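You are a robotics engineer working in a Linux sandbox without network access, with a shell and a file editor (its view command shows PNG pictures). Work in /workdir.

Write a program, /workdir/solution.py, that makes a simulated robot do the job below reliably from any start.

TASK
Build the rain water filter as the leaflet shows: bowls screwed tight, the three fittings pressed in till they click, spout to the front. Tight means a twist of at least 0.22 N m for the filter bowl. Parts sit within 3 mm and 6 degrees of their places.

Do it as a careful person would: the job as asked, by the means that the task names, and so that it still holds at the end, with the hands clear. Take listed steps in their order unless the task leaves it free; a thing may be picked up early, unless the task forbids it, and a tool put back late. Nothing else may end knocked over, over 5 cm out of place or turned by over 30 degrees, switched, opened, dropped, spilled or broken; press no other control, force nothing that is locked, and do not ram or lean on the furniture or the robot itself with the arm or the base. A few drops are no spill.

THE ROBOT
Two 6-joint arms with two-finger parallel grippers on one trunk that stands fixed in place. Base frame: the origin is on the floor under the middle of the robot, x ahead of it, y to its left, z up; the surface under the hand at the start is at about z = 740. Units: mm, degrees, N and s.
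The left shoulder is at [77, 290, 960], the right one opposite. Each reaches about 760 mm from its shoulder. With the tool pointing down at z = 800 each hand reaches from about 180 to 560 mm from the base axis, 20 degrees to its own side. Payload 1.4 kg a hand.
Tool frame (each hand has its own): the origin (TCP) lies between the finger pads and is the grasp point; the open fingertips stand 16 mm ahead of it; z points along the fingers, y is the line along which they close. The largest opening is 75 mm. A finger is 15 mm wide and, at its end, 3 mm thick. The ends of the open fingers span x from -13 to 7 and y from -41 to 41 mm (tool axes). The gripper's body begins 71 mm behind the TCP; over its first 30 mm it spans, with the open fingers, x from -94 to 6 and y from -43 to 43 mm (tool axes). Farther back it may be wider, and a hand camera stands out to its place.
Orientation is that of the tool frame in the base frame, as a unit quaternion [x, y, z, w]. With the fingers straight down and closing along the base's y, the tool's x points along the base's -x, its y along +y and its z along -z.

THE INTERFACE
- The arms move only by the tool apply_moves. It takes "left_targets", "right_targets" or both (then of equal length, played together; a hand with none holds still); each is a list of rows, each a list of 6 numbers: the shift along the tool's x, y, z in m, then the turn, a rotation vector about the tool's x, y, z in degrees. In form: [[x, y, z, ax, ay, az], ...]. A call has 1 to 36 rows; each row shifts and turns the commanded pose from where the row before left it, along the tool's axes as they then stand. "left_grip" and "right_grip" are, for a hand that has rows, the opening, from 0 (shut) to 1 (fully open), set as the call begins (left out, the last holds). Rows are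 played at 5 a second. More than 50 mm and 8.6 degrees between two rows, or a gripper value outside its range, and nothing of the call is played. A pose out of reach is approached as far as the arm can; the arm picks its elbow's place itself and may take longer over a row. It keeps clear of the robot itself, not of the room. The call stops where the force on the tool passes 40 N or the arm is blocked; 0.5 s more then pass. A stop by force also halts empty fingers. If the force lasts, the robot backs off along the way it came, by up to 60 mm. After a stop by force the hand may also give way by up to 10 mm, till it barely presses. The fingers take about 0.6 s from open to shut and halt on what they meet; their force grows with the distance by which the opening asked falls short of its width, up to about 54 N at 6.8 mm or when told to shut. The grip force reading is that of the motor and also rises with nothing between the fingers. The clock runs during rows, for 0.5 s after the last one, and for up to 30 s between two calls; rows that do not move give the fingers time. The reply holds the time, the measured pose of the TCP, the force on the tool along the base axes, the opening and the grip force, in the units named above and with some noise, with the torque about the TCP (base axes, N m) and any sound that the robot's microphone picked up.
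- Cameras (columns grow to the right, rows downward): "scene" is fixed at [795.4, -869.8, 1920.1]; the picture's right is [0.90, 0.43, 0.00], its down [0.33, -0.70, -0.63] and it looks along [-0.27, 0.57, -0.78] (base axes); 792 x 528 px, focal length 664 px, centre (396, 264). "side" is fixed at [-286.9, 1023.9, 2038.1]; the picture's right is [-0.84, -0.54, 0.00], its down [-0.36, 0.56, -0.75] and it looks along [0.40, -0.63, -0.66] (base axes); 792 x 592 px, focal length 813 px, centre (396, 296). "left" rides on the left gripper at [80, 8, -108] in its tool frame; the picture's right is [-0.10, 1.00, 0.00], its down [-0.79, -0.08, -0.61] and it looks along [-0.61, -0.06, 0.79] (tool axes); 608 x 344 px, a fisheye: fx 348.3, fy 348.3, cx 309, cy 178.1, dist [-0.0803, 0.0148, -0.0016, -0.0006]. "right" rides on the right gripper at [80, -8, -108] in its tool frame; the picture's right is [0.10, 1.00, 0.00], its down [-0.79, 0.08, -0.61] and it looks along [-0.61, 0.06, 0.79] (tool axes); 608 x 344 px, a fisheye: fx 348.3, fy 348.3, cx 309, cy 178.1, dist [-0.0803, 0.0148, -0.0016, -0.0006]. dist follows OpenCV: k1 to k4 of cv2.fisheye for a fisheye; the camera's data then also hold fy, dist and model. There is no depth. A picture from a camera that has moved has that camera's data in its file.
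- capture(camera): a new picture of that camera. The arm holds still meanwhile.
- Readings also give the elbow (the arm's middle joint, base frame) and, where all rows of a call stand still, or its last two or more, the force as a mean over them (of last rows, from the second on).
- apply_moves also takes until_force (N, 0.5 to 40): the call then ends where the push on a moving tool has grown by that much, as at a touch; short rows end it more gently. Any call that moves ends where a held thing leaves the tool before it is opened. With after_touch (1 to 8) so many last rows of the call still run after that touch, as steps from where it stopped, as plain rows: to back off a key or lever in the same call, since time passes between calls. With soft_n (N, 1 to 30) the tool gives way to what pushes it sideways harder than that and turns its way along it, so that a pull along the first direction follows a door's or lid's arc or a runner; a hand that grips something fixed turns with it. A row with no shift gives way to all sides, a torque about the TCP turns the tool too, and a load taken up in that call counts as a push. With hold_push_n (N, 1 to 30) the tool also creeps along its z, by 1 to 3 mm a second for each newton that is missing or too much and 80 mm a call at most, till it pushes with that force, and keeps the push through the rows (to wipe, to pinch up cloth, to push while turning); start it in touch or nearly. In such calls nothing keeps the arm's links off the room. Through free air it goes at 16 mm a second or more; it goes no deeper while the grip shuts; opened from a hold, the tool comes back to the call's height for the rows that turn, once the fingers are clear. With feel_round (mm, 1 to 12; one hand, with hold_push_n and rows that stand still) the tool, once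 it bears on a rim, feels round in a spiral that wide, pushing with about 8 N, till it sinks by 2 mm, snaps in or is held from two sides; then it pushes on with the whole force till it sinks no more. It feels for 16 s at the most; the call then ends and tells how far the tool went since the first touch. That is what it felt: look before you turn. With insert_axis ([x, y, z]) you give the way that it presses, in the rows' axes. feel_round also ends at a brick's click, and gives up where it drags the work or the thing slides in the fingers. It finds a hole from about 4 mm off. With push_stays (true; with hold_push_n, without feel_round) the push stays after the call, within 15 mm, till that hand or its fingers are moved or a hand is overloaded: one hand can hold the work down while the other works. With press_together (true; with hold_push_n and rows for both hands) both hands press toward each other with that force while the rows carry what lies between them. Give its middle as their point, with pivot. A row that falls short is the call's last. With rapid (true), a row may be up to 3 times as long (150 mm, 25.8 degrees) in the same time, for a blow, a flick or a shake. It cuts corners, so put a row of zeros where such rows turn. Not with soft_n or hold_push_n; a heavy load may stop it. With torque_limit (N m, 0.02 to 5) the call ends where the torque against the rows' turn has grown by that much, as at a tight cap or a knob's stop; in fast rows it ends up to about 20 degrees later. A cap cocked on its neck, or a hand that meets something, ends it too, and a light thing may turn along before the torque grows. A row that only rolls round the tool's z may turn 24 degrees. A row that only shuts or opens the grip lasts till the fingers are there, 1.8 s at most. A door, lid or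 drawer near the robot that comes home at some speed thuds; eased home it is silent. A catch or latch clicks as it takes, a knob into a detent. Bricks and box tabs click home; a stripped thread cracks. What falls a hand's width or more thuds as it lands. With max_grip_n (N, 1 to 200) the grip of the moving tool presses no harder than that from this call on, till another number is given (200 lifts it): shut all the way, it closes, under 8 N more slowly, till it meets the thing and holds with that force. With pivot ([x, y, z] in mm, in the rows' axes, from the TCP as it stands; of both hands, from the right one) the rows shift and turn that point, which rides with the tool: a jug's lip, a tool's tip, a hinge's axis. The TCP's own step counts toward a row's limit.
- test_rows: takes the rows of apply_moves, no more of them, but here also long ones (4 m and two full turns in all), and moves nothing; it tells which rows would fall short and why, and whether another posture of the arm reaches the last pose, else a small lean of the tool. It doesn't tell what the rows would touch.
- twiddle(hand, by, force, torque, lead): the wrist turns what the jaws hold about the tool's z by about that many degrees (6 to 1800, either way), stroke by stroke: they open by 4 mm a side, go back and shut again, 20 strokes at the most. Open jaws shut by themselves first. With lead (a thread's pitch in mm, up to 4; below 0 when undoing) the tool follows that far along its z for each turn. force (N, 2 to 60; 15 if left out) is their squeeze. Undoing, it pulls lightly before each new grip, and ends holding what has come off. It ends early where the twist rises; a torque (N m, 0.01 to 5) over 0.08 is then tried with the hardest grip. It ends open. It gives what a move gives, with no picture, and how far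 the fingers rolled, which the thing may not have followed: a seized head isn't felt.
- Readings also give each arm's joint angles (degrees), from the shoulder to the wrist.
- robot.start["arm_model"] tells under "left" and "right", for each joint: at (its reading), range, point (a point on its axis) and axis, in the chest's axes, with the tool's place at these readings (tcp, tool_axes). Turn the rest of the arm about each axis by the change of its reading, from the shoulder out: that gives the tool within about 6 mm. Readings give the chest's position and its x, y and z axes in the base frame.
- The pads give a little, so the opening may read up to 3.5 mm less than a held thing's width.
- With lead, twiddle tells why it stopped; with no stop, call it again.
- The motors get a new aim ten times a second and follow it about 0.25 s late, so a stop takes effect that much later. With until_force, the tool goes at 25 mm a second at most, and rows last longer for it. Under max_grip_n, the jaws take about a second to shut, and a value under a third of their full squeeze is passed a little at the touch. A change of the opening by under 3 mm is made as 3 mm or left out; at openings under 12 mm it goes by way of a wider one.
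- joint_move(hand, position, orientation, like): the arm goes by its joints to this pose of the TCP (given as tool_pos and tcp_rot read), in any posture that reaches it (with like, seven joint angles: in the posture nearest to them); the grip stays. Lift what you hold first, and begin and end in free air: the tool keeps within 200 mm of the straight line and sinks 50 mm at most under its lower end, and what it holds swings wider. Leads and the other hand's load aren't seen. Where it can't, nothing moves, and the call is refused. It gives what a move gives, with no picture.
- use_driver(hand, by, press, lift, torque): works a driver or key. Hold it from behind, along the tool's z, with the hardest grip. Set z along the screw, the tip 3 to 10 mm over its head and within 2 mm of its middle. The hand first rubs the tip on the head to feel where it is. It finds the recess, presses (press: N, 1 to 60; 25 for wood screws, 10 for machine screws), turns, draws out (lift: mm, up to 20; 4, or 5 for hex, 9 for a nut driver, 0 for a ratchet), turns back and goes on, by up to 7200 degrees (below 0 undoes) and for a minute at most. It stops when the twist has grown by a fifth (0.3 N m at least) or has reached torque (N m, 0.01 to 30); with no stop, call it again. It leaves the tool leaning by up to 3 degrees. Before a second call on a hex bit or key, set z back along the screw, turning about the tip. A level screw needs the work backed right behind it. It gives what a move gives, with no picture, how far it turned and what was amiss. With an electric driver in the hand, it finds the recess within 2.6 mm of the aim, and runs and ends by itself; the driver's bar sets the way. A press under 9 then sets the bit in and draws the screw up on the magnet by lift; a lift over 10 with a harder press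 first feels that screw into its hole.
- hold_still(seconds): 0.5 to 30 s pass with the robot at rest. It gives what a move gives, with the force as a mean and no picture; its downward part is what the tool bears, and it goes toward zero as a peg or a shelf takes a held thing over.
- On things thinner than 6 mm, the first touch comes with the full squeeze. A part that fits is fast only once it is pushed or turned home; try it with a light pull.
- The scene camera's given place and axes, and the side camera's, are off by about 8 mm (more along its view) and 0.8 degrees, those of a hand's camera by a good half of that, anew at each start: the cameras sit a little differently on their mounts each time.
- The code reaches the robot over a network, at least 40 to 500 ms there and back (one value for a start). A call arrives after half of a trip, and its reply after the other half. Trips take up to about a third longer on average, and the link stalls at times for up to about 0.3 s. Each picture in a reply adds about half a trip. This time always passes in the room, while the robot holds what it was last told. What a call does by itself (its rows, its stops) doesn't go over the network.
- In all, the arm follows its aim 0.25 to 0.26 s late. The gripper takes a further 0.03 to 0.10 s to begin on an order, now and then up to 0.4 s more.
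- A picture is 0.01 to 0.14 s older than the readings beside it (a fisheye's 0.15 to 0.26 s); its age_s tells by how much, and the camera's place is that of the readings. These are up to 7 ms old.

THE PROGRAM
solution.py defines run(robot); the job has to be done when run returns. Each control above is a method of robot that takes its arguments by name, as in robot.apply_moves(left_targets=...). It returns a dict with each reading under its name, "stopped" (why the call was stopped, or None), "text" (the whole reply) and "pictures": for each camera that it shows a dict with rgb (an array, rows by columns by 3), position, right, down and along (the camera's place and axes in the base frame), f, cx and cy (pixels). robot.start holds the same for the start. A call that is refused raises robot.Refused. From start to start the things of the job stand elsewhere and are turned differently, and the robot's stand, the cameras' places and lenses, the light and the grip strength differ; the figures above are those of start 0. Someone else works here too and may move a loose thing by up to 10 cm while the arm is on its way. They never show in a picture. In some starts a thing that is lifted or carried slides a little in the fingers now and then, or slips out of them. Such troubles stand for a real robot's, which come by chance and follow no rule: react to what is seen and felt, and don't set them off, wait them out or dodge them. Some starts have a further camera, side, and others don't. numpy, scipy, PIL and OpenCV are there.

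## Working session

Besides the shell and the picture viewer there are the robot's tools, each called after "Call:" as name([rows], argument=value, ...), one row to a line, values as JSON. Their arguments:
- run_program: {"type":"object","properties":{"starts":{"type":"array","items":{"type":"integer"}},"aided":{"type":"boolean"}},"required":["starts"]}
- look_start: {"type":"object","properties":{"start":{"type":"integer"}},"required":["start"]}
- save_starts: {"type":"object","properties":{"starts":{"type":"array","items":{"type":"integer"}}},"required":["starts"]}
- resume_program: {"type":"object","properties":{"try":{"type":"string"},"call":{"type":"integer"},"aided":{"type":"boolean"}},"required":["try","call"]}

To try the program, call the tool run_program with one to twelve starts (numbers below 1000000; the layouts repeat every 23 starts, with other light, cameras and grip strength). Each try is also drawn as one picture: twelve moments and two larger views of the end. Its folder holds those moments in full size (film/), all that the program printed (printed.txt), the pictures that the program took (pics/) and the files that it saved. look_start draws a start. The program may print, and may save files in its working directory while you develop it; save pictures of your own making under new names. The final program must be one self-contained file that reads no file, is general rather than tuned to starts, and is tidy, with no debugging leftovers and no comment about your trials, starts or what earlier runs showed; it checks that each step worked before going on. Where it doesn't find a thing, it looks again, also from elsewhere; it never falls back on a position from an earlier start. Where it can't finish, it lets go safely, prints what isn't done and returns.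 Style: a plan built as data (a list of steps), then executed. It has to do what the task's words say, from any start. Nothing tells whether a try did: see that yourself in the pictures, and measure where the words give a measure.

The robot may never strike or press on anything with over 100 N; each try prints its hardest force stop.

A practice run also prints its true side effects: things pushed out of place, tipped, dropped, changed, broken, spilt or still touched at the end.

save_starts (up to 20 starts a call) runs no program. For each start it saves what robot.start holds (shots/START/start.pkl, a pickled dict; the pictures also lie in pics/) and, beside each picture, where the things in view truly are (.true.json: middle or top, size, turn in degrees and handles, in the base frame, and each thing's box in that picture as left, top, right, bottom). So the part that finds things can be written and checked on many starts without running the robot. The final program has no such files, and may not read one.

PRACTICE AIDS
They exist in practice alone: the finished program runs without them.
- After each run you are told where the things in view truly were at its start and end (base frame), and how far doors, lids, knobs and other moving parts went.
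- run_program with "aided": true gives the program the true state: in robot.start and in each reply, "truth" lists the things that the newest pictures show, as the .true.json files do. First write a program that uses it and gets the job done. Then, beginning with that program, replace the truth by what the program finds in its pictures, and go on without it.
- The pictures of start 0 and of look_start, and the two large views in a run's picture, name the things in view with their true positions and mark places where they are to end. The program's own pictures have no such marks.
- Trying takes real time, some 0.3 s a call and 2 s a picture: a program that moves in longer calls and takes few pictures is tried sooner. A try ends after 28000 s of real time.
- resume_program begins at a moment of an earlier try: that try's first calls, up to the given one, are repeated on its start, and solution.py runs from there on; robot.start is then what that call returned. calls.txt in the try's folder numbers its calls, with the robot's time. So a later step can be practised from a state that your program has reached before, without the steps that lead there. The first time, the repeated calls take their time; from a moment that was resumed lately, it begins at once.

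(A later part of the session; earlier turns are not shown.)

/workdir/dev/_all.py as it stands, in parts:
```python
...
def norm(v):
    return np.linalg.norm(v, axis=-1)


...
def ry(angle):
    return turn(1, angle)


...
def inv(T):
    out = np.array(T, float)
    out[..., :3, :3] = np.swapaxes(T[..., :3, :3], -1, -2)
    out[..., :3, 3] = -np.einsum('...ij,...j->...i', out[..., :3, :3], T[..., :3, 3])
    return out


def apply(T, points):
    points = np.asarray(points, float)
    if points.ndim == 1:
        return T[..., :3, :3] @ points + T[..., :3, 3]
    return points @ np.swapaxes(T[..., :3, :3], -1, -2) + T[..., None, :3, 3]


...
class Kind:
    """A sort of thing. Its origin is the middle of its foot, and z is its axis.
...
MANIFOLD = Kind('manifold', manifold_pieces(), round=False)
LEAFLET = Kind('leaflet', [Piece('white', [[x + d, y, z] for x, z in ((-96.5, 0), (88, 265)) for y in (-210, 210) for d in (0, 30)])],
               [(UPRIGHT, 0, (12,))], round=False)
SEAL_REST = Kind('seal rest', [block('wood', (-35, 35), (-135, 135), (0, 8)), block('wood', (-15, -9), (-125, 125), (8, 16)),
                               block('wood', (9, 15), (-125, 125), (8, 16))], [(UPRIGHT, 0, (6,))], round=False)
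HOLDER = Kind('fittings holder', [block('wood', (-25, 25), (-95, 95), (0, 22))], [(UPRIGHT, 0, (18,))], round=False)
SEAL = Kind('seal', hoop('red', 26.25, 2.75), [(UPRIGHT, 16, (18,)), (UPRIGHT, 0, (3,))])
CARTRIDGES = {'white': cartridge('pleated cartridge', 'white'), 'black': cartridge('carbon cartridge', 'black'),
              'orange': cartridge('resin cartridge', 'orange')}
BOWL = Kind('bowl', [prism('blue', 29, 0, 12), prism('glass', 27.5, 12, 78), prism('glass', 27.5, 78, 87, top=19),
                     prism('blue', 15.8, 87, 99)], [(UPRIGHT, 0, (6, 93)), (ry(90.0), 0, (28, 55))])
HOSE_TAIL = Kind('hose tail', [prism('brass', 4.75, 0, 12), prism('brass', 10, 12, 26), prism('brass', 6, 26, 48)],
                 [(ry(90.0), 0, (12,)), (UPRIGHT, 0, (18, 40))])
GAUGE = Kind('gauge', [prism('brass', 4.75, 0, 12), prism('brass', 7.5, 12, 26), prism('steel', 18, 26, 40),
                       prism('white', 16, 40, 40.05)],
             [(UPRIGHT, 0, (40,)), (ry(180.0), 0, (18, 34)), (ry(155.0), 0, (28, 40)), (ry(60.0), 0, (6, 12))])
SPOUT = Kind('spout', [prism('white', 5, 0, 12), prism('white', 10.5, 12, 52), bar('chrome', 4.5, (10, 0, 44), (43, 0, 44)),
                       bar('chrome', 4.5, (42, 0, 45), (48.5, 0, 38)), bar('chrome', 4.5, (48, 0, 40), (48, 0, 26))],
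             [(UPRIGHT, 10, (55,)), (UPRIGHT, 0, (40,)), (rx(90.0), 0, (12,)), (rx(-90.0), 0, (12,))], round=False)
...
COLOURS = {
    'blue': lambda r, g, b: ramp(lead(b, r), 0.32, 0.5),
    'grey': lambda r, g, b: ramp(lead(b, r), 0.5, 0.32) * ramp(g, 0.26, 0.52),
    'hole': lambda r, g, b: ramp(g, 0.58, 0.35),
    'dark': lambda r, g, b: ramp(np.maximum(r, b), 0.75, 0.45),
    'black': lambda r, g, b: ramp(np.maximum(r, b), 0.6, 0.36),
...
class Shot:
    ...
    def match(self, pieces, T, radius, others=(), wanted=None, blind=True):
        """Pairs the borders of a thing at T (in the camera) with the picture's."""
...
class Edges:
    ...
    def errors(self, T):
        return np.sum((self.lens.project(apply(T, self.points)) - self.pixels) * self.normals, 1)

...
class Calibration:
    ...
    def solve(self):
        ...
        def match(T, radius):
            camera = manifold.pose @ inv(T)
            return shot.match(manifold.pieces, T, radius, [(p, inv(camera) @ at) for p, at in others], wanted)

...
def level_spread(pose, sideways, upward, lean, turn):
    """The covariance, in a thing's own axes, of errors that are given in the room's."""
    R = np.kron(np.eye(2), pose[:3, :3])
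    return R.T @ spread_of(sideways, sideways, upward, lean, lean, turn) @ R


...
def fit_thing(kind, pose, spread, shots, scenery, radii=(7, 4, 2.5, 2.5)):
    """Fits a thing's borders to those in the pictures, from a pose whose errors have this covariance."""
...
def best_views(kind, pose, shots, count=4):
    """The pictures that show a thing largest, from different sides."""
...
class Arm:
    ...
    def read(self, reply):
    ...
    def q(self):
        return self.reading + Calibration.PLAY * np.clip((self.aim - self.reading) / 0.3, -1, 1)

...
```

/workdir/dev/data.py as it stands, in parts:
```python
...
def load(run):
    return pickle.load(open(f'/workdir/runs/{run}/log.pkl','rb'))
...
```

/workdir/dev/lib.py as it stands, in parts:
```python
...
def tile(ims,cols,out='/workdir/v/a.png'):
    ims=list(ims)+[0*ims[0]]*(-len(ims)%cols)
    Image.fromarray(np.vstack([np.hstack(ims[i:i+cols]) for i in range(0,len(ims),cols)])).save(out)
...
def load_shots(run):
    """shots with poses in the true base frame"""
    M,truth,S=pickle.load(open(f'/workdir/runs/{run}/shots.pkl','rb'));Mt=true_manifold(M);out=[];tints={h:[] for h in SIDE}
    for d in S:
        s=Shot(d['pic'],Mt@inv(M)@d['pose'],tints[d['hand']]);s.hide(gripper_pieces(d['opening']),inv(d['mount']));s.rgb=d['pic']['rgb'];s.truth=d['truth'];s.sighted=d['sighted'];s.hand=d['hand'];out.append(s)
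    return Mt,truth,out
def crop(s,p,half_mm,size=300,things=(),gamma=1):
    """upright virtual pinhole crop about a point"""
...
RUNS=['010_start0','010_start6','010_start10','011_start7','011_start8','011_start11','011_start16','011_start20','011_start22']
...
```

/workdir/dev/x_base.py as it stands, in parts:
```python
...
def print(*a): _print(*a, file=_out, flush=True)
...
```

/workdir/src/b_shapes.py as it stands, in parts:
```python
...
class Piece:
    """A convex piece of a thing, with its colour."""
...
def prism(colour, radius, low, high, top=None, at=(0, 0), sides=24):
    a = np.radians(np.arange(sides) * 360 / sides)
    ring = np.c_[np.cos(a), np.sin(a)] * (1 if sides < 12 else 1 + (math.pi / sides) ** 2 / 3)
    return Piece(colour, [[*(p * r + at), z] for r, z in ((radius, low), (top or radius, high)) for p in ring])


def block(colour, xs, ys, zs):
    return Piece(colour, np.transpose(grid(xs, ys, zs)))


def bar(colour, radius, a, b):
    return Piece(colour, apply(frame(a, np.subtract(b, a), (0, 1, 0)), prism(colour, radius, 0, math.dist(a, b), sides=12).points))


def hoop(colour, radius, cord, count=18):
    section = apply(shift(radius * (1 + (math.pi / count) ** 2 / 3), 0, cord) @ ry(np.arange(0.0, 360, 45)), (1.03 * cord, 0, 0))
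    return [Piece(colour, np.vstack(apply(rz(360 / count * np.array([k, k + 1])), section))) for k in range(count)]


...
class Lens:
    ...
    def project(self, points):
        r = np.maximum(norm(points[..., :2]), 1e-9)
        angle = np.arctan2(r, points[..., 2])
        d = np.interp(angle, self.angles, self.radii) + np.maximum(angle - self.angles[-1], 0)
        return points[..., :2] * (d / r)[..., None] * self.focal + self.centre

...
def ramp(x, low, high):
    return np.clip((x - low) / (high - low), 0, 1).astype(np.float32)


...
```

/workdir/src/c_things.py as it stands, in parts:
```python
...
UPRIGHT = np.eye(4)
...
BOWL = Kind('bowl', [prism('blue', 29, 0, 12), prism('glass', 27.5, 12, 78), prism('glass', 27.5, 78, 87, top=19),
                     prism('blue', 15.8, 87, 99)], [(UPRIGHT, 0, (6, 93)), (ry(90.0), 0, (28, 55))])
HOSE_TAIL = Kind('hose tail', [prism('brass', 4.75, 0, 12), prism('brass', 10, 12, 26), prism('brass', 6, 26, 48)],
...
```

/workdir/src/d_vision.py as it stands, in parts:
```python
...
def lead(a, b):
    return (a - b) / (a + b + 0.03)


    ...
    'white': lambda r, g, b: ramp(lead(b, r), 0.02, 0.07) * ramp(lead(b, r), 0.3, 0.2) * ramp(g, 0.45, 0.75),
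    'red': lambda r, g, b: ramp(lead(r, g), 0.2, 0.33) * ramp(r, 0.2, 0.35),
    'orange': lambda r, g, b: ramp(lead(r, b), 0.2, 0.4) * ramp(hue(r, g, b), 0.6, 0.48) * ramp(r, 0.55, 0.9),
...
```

```bash
cd /workdir; export OMP_NUM_THREADS=1 OPENBLAS_NUM_THREADS=1; python3 - <<'EOF'
p='/workdir/src/d_vision.py';s=open(p).read()
s=s.replace("""    'red': lambda""","""    'glass': lambda r, g, b: ramp(lead(b, r), 0.02, 0.07) * ramp(lead(b, r), 0.45, 0.3) * ramp(g, 0.3, 0.5),
    'red': lambda""")
open(p,'w').write(s)
p='/workdir/src/c_things.py';s=open(p).read()
s=s.replace("[(UPRIGHT, 0, (6, 93)), (ry(90.0), 0, (28, 55))]","[(UPRIGHT, 0, (6, 70, 93)), (ry(90.0), 0, (34,))]")
open(p,'w').write(s)
EOF
(python3 dev/t10.py 0 1 2 3 > /tmp/a.txt & python3 dev/t10.py 4 5 6 7 8 > /tmp/b.txt; wait); cat /tmp/a.txt /tmp/b.txt | grep -v "carbon\|resin\|seal  " | cut -c1-175
```

```text
010_start0 32
  leaflet  1.0 0.4  |*0.40 0.44/676 [-14.9   1.   -3.2] t5/0 |0.25 0.06/624 d65 |0.22 0.06/629 d83 |0.22 0.04/578 d169
  bowl     2.1 0.7  |*0.40 0.69/420 [-0.4 -0.5  1.3] t2/0 |*0.39 0.60/357 [-1.2 -0.3  2.3] t2/0 |*0.32 0.64/491 [-1.6  0.4  2. ] t90/91 |0.35 0.59/505 d2 |0.34 0.30/483 d7 |0.
  pleated  1.0 0.3  |*0.49 0.73/348 [0.5 0.3 0.7] t1/0 |0.36 0.13/339 d28 |0.36 0.12/309 d24 |0.35 0.10/343 d27
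  seal res 0.6 0.5  |*0.68 0.80/557 [ 0.7 -0.6 -2.4] t0/0 |0.49 0.17/679 d291 |0.34 0.29/597 d133 |0.34 0.17/699 d253
  fittings 0.7 0.3  |*0.47 0.61/545 [-3.9 10.4 -1. ] t0/0 |0.24 0.07/551 d1 |0.18 0.09/416 d75 |0.19 0.06/440 d52
  hose tai 1.5 0.3  |*0.62 0.63/164 [ 0.1  0.1 -0.4] t89/90 |0.58 0.35/154 d0 |0.36 0.23/146 d9 |0.36 0.16/157 d2
  gauge    3.3 0.5  |*0.40 0.39/153 [-0.1 -0.7  1.6] t4/0 |0.44 0.23/114 d313 |0.37 0.07/34 d339 |0.37 0.00/35 d339
  spout    4.1 0.5  |*0.56 0.55/306 [-0.1  0.1 -0.9] t4/4 |0.43 0.52/300 d20 |0.44 0.42/315 d41 |0.43 0.41/315 d39
010_start6 31
  leaflet  0.7 0.3  |*0.41 0.37/617 [-13.3  -0.1  -1.5] t5/0 |0.24 0.23/614 d20 |0.16 0.21/627 d62 |0.16 0.18/565 d86
  bowl     1.9 0.6  |*0.39 0.76/424 [-0.2 -1.1  0.6] t2/0 |*0.37 0.70/397 [ 0.5 -0.5  0.2] t1/0 |*0.34 0.59/495 [ 0.6 -1.3  0.2] t89/91 |0.33 0.26/477 d8 |0.26 0.13/446 d10 |0
  pleated  0.9 0.3  |*0.50 0.75/404 [-0.7  0.5 -0.1] t0/0 |0.32 0.10/337 d25 |0.36 0.06/333 d24 |0.36 0.05/340 d24
  seal res 0.6 0.6  |*0.77 0.66/601 [-0.5  0.1 -2.2] t0/0 |0.45 0.35/682 d304 |0.41 0.28/594 d233 |0.43 0.13/599 d194
  fittings 0.5 0.3  |*0.38 0.48/467 [-3.2 -0.6 -2.7] t1/0 |0.48 0.37/438 d30 |0.21 0.29/196 d712 |0.22 0.05/442 d15
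  hose tai 1.5 0.4  |*0.62 0.80/170 [-0.4  0.2 -0.3] t91/90 |0.60 0.52/175 d9 |0.40 0.51/158 d1 |0.46 0.25/123 d365
  gauge    3.2 0.4  |*0.55 0.55/76 [ 1.2 -1.8  0.3] t178/180 |0.48 0.44/81 d4 |0.44 0.46/86 d2 |0.45 0.22/85 d303
  spout    4.2 0.5  |*0.57 0.44/305 [-1.8  0.5 -0.2] t4/4 |0.45 0.38/280 d30 |0.46 0.37/316 d7 |0.46 0.33/315 d39
010_start10 31
  leaflet  0.8 0.4  |*0.36 0.46/626 [-12.5  -2.5  -3. ] t4/0 |0.16 0.57/575 d12 |0.16 0.05/549 d148 |0.14 0.04/558 d161
  bowl     2.1 0.7  |*0.40 0.78/361 [-1.5 -0.2  2.1] t2/0 |*0.33 0.61/448 [-0.9  0.2  1.4] t89/91 |*0.41 0.31/539 [5.2 0.6 0.5] t86/91 |0.37 0.27/432 d5 |0.36 0.24/555 d5 |0.2
  pleated  1.0 0.4  |*0.60 0.74/385 [-0.6  1.2 -1.3] t0/0 |0.40 0.15/293 d33 |0.40 0.11/321 d31 |0.35 0.06/302 d26
  seal res 0.5 0.5  |*0.75 0.65/599 [ 0.2  0.1 -0.6] t0/0 |0.44 0.39/625 d308 |0.45 0.37/632 d339 |0.45 0.37/630 d324
  fittings 0.4 0.3  |*0.42 0.81/495 [-0.5  0.1 -0.4] t0/0 |0.18 0.25/200 d727 |0.24 0.16/501 d10 |0.20 0.06/515 d56
  hose tai 1.4 0.5  |*0.57 0.65/179 [ 0.2 -0.4 -0.3] t87/90 |0.51 0.44/171 d9 |0.34 0.27/172 d11 |0.36 0.23/160 d102
  gauge    3.2 0.6  |*0.59 0.60/116 [0.  0.4 0.2] t156/155 |0.42 0.46/121 d0 |0.46 0.42/117 d1 |0.41 0.44/112 d1
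  spout    3.8 0.4  |*0.58 0.53/300 [-0.4 -0.2  0.8] t92/90 |0.44 0.43/280 d42 |0.39 0.29/294 d42 |0.41 0.25/308 d19
011_start7 35
  leaflet  0.8 0.3  |*0.31 0.41/646 [-13.4  -1.5  -2.7] t5/0 |0.30 0.14/628 d31 |0.29 0.01/542 d61 |0.26 0.02/485 d116
  bowl     1.9 0.6  |*0.35 0.54/547 [ 0.1 -0.1  1. ] t90/91 |*0.33 0.53/621 [ 0.2 -0.7  0.3] t1/0 |*0.34 0.50/544 [ 1.1 -2.2  1.2] t89/91 |0.35 0.25/509 d11 |0.36 0.16/539 d5 
  pleated  0.9 0.3  |*0.52 0.81/377 [-0.8  1.2  0.4] t0/0 |0.35 0.18/303 d31 |0.37 0.12/270 d35 |0.37 0.08/323 d25
  seal res 0.6 0.5  |*0.54 0.56/563 [-0.4  0.1 -1.4] t0/0 |0.54 0.24/652 d326 |0.54 0.20/576 d383 |0.44 0.19/646 d352
  fittings 0.5 0.3  |*0.42 0.43/527 [-0.5 -0.2 -0.2] t0/0 |0.38 0.26/518 d20 |0.35 0.25/518 d33 |0.27 0.03/524 d20
  hose tai 1.5 0.5  |*0.59 0.62/68 [ 0.3 -2.   2. ] t87/90 |0.57 0.49/68 d2 |0.46 0.23/69 d1 |0.43 0.18/58 d12
  gauge    3.3 0.4  |*0.80 0.54/115 [ 0.1 -2.5 -1.1] t5/0 |0.37 0.12/43 d546 |0.35 0.10/41 d1000 |0.35 0.06/41 d1000
  spout    4.4 0.6  |*0.53 0.50/301 [-0.4  0.2  0.4] t89/90 |0.49 0.35/291 d41 |0.44 0.32/312 d43 |0.47 0.27/320 d17
011_start8 31
  leaflet  1.0 0.3  |*0.38 0.54/503 [-12.7  -1.5  -3.5] t5/0 |0.19 0.30/514 d19 |0.15 0.29/624 d4 |0.15 0.26/559 d21
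  bowl     2.1 0.6  |*0.36 0.59/451 [-0.6 -1.4  0.9] t1/0 |*0.34 0.58/532 [-0.2 -0.3 -1.2] t2/0 |*0.29 0.60/469 [ 1.6 -1.3  2.1] t89/91 |0.32 0.29/433 d10 |0.28 0.13/464 d20 |
  pleated  0.9 0.4  |*0.53 0.74/363 [-0.6  1.2 -0. ] t0/0 |0.35 0.13/329 d26 |0.35 0.13/300 d22 |0.35 0.11/317 d653
  seal res 0.6 0.6  |*0.80 0.73/631 [ 0.1  0.5 -0.6] t0/0 |0.49 0.40/645 d369 |0.51 0.32/571 d341 |0.35 0.27/542 d138
  fittings 0.4 0.3  |*0.46 0.84/459 [-0.4 -0.1 -0.2] t0/0 |0.43 0.63/443 d8 |0.20 0.47/456 d14 |0.24 0.43/456 d11
  hose tai 1.4 0.4  |*0.54 0.74/160 [-0.7  0.4 -0.2] t90/90 |0.36 0.70/160 d0 |0.47 0.40/163 d0 |0.36 0.45/155 d9
  gauge    3.2 0.4  |*0.74 0.40/79 [-1.9 -0.6  0.3] t2/0 |0.48 0.14/48 d537 |0.42 0.10/33 d419 |0.40 0.09/46 d540
  spout    4.1 0.4  |*0.57 0.46/309 [-0.1 -0.   2.2] t92/90 |0.45 0.49/247 d41 |0.39 0.33/289 d13 |0.38 0.22/293 d42
011_start11 29
  leaflet  0.9 0.4  |*0.39 0.52/750 [-14.1  -0.7  -3.8] t5/0 |0.23 0.18/679 d30 |0.19 0.06/517 d136 |0.15 0.04/676 d130
  bowl     1.8 0.6  |*0.38 0.68/349 [ 0.2 -1.   1.1] t2/0 |*0.36 0.59/390 [-1.2 -0.5  0.2] t1/0 |*0.36 0.54/391 [-1.6 -0.9  1.3] t1/0 |0.26 0.11/416 d24 |0.26 0.11/407 d25 |0.
  pleated  0.9 0.3  |*0.32 0.20/111 [  9.5   5.4 -23.4] t90/0 |0.33 0.19/96 d23 |0.32 0.18/131 d27 |0.33 0.16/96 d24
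  seal res 0.5 0.5  |*0.60 0.78/601 [ 0.6  0.2 -1.3] t1/0 |0.40 0.47/589 d73 |0.50 0.21/657 d293 |0.42 0.22/642 d259
  fittings 0.4 0.3  |*0.38 0.45/504 [-1.6 -1.   1.5] t0/0 |0.37 0.29/495 d21 |0.30 0.31/473 d36 |0.31 0.15/482 d16
  hose tai 1.3 0.3  |*0.62 0.52/148 [-0.2  0.3 -1.6] t90/90 |0.54 0.23/152 d1 |0.36 0.24/163 d9 |0.40 0.12/95 d250
  gauge    3.2 0.5  |*0.79 0.55/130 [-0.8 -0.   0. ] t5/0 |0.50 0.20/120 d230 |0.40 0.16/67 d316 |0.39 0.17/76 d317
  spout    3.9 0.5  |*0.51 0.52/276 [-1.2 -0.4 -2.2] t8/9 |0.48 0.35/316 d38 |0.43 0.39/320 d41 |0.43 0.35/314 d23
011_start16 28
  leaflet  0.7 0.2  |*0.37 0.32/543 [-15.3  -3.7   0.9] t5/0 |0.21 0.12/581 d82 |0.16 0.14/561 d76 |0.17 0.05/583 d122
  bowl     1.8 0.4  |*0.31 0.53/443 [ 0.2 -1.5 -1.1] t0/0 |*0.34 0.47/494 [-0.7 -0.8  0.6] t1/0 |*0.32 0.35/321 [ 1.4 -2.6 -1.6] t0/0 |0.26 0.13/466 d20 |0.26 0.11/401 d21 |0.
  pleated  0.6 0.2  |*0.41 0.52/266 [1.6 1.6 1.8] t1/0 |0.39 0.12/257 d19 |0.39 0.11/286 d21 |0.34 0.11/254 d22
  seal res 0.5 0.4  |*0.61 0.70/565 [-0.5  0.2 -0.4] t0/0 |0.50 0.21/562 d418 |0.50 0.21/578 d390 |0.46 0.13/585 d379
  fittings 0.4 0.3  |*0.41 0.12/451 [-13.8  -3.   -0. ] t0/0 |0.39 0.10/442 d23 |0.20 0.27/124 d525 |0.20 0.05/439 d39
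  hose tai 1.1 0.2  |*0.56 0.50/156 [ 0.6  0.6 -1.2] t91/90 |0.37 0.42/149 d1 |0.49 0.28/148 d2 |0.36 0.15/156 d10
  gauge    2.8 0.3  |*0.48 0.47/144 [-1.5  0.4  2.4] t5/0 |0.36 0.15/45 d467 |0.38 0.05/48 d582 |0.36 0.06/39 d460
  spout    3.2 0.4  |*0.55 0.43/205 [-0.2 -0.3 -0.4] t91/90 |0.45 0.42/187 d41 |0.41 0.44/158 d42 |0.43 0.33/229 d14
011_start20 29
  leaflet  0.8 0.4  |*0.41 0.50/620 [-14.2  -1.3  -3.4] t5/0 |0.21 0.12/553 d71 |0.26 0.05/565 d134 |0.21 0.07/648 d166
  bowl     1.9 0.7  |*0.39 0.54/341 [ 0.7 -1.7  1.6] t1/0 |*0.38 0.55/453 [-0.3 -0.3  1.7] t3/0 |*0.32 0.45/444 [-0.4 -1.8  3. ] t91/91 |0.26 0.22/437 d4 |0.28 0.17/451 d12 |0
  pleated  0.9 0.3  |*0.51 0.66/429 [-0.4  0.4 -0.3] t1/0 |0.41 0.33/44 d323 |0.41 0.28/49 d324 |0.38 0.08/44 d332
  seal res 0.6 0.5  |*0.53 0.63/586 [-0.5  0.2 -1.8] t0/0 |0.40 0.62/587 d1 |0.61 0.27/572 d317 |0.60 0.23/584 d299
  fittings 0.4 0.4  |*0.44 0.56/451 [-0.3  0.3 -0.2] t0/0 |0.44 0.38/439 d18 |0.29 0.05/424 d33 |0.26 0.08/431 d2
  hose tai 1.3 0.5  |*0.69 0.69/174 [ 0.3  0.4 -1.5] t92/90 |0.56 0.33/173 d1 |0.41 0.25/152 d10 |0.38 0.15/174 d11
  gauge    3.1 0.4  |*0.76 0.65/105 [-1.3 -2.9 -1.3] t2/0 |0.36 0.24/21 d524 |0.37 0.14/13 d481 |0.36 0.06/25 d723
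  spout    3.5 0.5  |*0.55 0.37/267 [-2.1 -0.2 -0.4] t91/90 |0.47 0.36/314 d42 |0.42 0.24/312 d43 |0.43 0.20/222 d4
011_start22 31
  leaflet  0.8 0.5  |*0.41 0.58/456 [-13.6  -0.6  -0.6] t5/0 |0.25 0.52/443 d15 |0.25 0.23/398 d33 |0.24 0.14/501 d49
  bowl     2.0 0.8  |*0.34 0.64/457 [-1.2  0.1  0.9] t2/0 |*0.37 0.59/425 [-0.8  0.2  0.8] t1/0 |*0.37 0.58/542 [-0.3 -0.5  1. ] t89/91 |0.38 0.26/519 d4 |0.30 0.22/498 d6 |0.
  pleated  0.9 0.4  |*0.47 0.73/441 [-0.   0.2 -0.3] t0/0 |0.35 0.18/301 d31 |0.35 0.14/326 d33 |0.33 0.13/291 d29
  seal res 0.4 0.5  |*0.75 0.80/671 [-0.7  0.2 -0.8] t0/0 |0.52 0.32/598 d339 |0.48 0.36/581 d319 |0.52 0.29/611 d298
  fittings 0.4 0.3  |*0.45 0.70/480 [-0.9 -0.2 -0.7] t0/0 |0.49 0.48/475 d20 |0.29 0.11/466 d4 |0.14 0.14/212 d713
  hose tai 1.3 0.3  |*0.76 0.73/176 [ 0.5  0.4 -1.2] t91/90 |0.66 0.38/181 d1 |0.39 0.49/169 d10 |0.45 0.17/149 d154
  gauge    2.8 0.4  |*0.63 0.75/103 [-0.2 -0.2 -0.1] t177/180 |0.45 0.50/105 d2 |0.46 0.49/105 d1 |0.43 0.46/101 d2
  spout    3.7 0.4  |*0.56 0.59/291 [-0.2 -0.8 -2.4] t4/4 |0.44 0.45/290 d7 |0.45 0.44/293 d40 |0.44 0.44/285 d37
```

```bash
cd /workdir; export OMP_NUM_THREADS=1 OPENBLAS_NUM_THREADS=1; cat > dev/dims.py <<'EOF'
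exec(open('/workdir/dev/lib.py').read())
from scipy.optimize import least_squares
KINDS={k.name:k for k in[LEAFLET,BOWL,*CARTRIDGES.values(),SEAL_REST,HOLDER,SEAL,HOSE_TAIL,GAUGE,SPOUT]}
MODELS={
'hose tail':(lambda p:[prism('brass',p[0],0,p[1]),prism('brass',p[2],p[1],p[3]),prism('brass',p[4],p[3],p[5],top=p[6])],[4.75,12,10,26,6,48,6]),
'gauge':(lambda p:[prism('brass',p[0],0,p[1]),prism('brass',p[2],p[1],p[3]),prism('steel',18,p[3],40),prism('white',p[4],40,40.05)],[4.75,12,7.5,26,16]),
'spout':(lambda p:[prism('white',p[0],0,p[1]),prism('white',p[2],p[1],p[3]),bar('chrome',p[4],(10,0,p[5]),(p[6],0,p[7])),bar('chrome',p[4],(p[6]-1,0,p[7]+1),(p[8]+.5,0,p[9]-1)),bar('chrome',p[4],(p[8],0,p[9]),(p[10],0,p[11]))],[5,12,10.5,52,4.5,44,43,44,48,39,48,26]),
'bowl':(lambda p:[prism('blue',p[0],0,p[1]),prism('glass',p[2],p[1],p[3]),prism('glass',p[2],p[3],p[4],top=p[5]),prism('blue',p[6],p[4],p[7])],[29,12,27.5,78,87,19,15.8,99]),
'seal':(lambda p:hoop('red',p[0],p[1]),[26.25,2.75]),
'leaflet':(lambda p:[Piece('white',[[x+d,y,z] for x,z in((-96.5,0),(p[0],p[1])) for y in(-p[2],p[2]) for d in(0,p[3])])],[88,265,210,10]),
'seal rest':(lambda p:[block('wood',(-p[0],p[0]),(-p[1],p[1]),(0,p[2]))],[35,135,8]),
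}
for c,k in CARTRIDGES.items():MODELS[k.name]=(lambda p,c=c:[prism(c,p[0],0,p[1]),prism('bore',p[2],p[1],p[1]+.05,sides=12)],[17.8,82,6.5])
name=sys.argv[1];make,p=MODELS[name];p=np.array(p,float);p0=p.copy();inst=[]
for r in RUNS:
    M,T,S=load_shots(r);F=pickle.load(open(f'/workdir/runs/{r}/found.pkl','rb'))
    for n,P in F:
        if n==name:inst.append([P,best_views(KINDS[n],P,S,4 if name!='leaflet' else 8),[(MANIFOLD.pieces,M)]+[(KINDS[m].pieces,Q) for m,Q in F if Q is not P]])
    del S
for it in range(5):
    kind=Kind(name,make(p),round=KINDS[name].round);H=np.eye(len(p))*2;g=2*(p-p0);tot=[0,0]
    alt=[make(p+.05*d) for d in np.eye(len(p))]
    for I in inst:
        f=fit_thing(kind,I[0],level_spread(I[0],3,1,1 if name!='spout' and name!='gauge' else 4,5),I[1],I[2],(4,2.5));I[0]=f.pose
        if f.share<.3:continue
        for s in I[1]:
            T=inv(s.pose)@f.pose;e=s.match(kind.pieces,T,3.5,[(a,inv(s.pose)@b) for a,b in I[2]])
            if len(e.points)<15:continue
            err=e.errors(T);J=np.zeros((len(err),len(p)))
            eye=inv(T)[:3,3]
            own=np.argmin([np.abs((e.points@q.normals.T+q.offsets).max(1))+(0 if q.colour in COLOURS else .001) for q in kind.pieces],0)
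            for j,A in enumerate(alt):
                for k,(q0,q1) in enumerate(zip(kind.pieces,A)):
                    m=own==k
                    if not m.any():continue
                    ed=q0.edges;a,b=q0.points[ed[:,0]],q0.points[ed[:,1]];X=e.points[m]
                    t=np.clip(np.einsum('nek,ek->ne',X[:,None]-a,b-a)/norm(b-a)**2,0,1);d=norm(a+t[...,None]*(b-a)-X[:,None]);i=d.argmin(1);t=t[np.arange(len(i)),i][:,None]
                    D=(q1.points-q0.points);dX=D[ed[i,0]]*(1-t)+D[ed[i,1]]*t
                    J[m,j]=np.sum((s.lens.project(apply(T,X+dX))-s.lens.project(apply(T,X)))*e.normals[m],1)/.05
            A=np.c_[J,e.normals];w=np.ones(len(err))
            for _ in range(3):
                sh=np.linalg.solve(e.normals.T@(e.normals*w[:,None])+np.eye(2)*.3,e.normals.T@(w*err));r_=err-e.normals@sh;w=1/(.5+r_**2)
            Hk=A.T@(A*w[:,None]);gk=A.T@(w*err);B=Hk[:-2,-2:]@np.linalg.inv(Hk[-2:,-2:]+np.eye(2)*.3)
            H+=Hk[:-2,:-2]-B@Hk[-2:,:-2];g+=gk[:-2]-B@gk[-2:];tot[0]+=(abs(r_)<1.2).sum();tot[1]+=e.expected
    p=p-1.5*np.linalg.solve(H,g)
print(name,p,tot,np.sqrt(np.diag(np.linalg.inv(H))))
ims=[crop(s,apply(I[0],kind.middle),kind.radius*1.2,260,[(kind.pieces,I[0])]) for I in inst[::max(1,len(inst)//9)] for s in I[1][:2]]
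tile(ims[:15],5,'/workdir/v/%s.png'%name.split()[0])
EOF
(for n in 'hose tail' gauge spout 'carbon cartridge' 'seal rest'; do python3 dev/dims.py "$n"; done > /tmp/a.txt 2>&1 & for n in bowl seal leaflet 'pleated cartridge' 'resin cartridge'; do python3 dev/dims.py "$n"; done > /tmp/b.txt 2>&1; wait); cat /tmp/a.txt /tmp/b.txt
```

```text
hose tail [ 4.57 11.44  9.56 24.97  5.85 46.68  5.12] [np.int64(1035), 1328] [0.06 0.12 0.04 0.13 0.11 0.14 0.08]
gauge [ 4.71 11.48  7.29 24.79 17.23] [np.int64(505), 673] [0.07 0.26 0.07 0.19 0.12]
spout [ 4.7  12.46 10.5  49.74  4.11 44.1  41.66 43.65 45.69 38.45 46.7  26.58] [np.int64(1541), 2531] [0.08 0.16 0.02 0.14 0.05 0.26 0.3  0.2  0.21 0.42 0.2  0.2 ]
carbon cartridge [17.31 82.05  8.27] [np.int64(2124), 2637] [0.02 0.09 0.13]
seal rest [ 35.19 135.12   8.17] [np.int64(3497), 4470] [0.04 0.07 0.16]
bowl [29.72  9.72 27.38 77.66 83.88 19.69 16.11 96.93] [np.int64(7941), 12288] [0.04 0.04 0.02 0.08 0.05 0.04 0.03 0.06]
seal [26.8   2.82] [np.int64(7523), 8979] [0.01 0.01]
leaflet [ 89.41 266.61 209.52   9.57] [np.int64(4130), 7582] [0.24 0.18 0.04 0.3 ]
pleated cartridge [17.71 81.49  5.29] [np.int64(2166), 2808] [0.02 0.08 0.07]
resin cartridge [17.47 82.27  5.29] [np.int64(2163), 2426] [0.02 0.09 0.11]
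```

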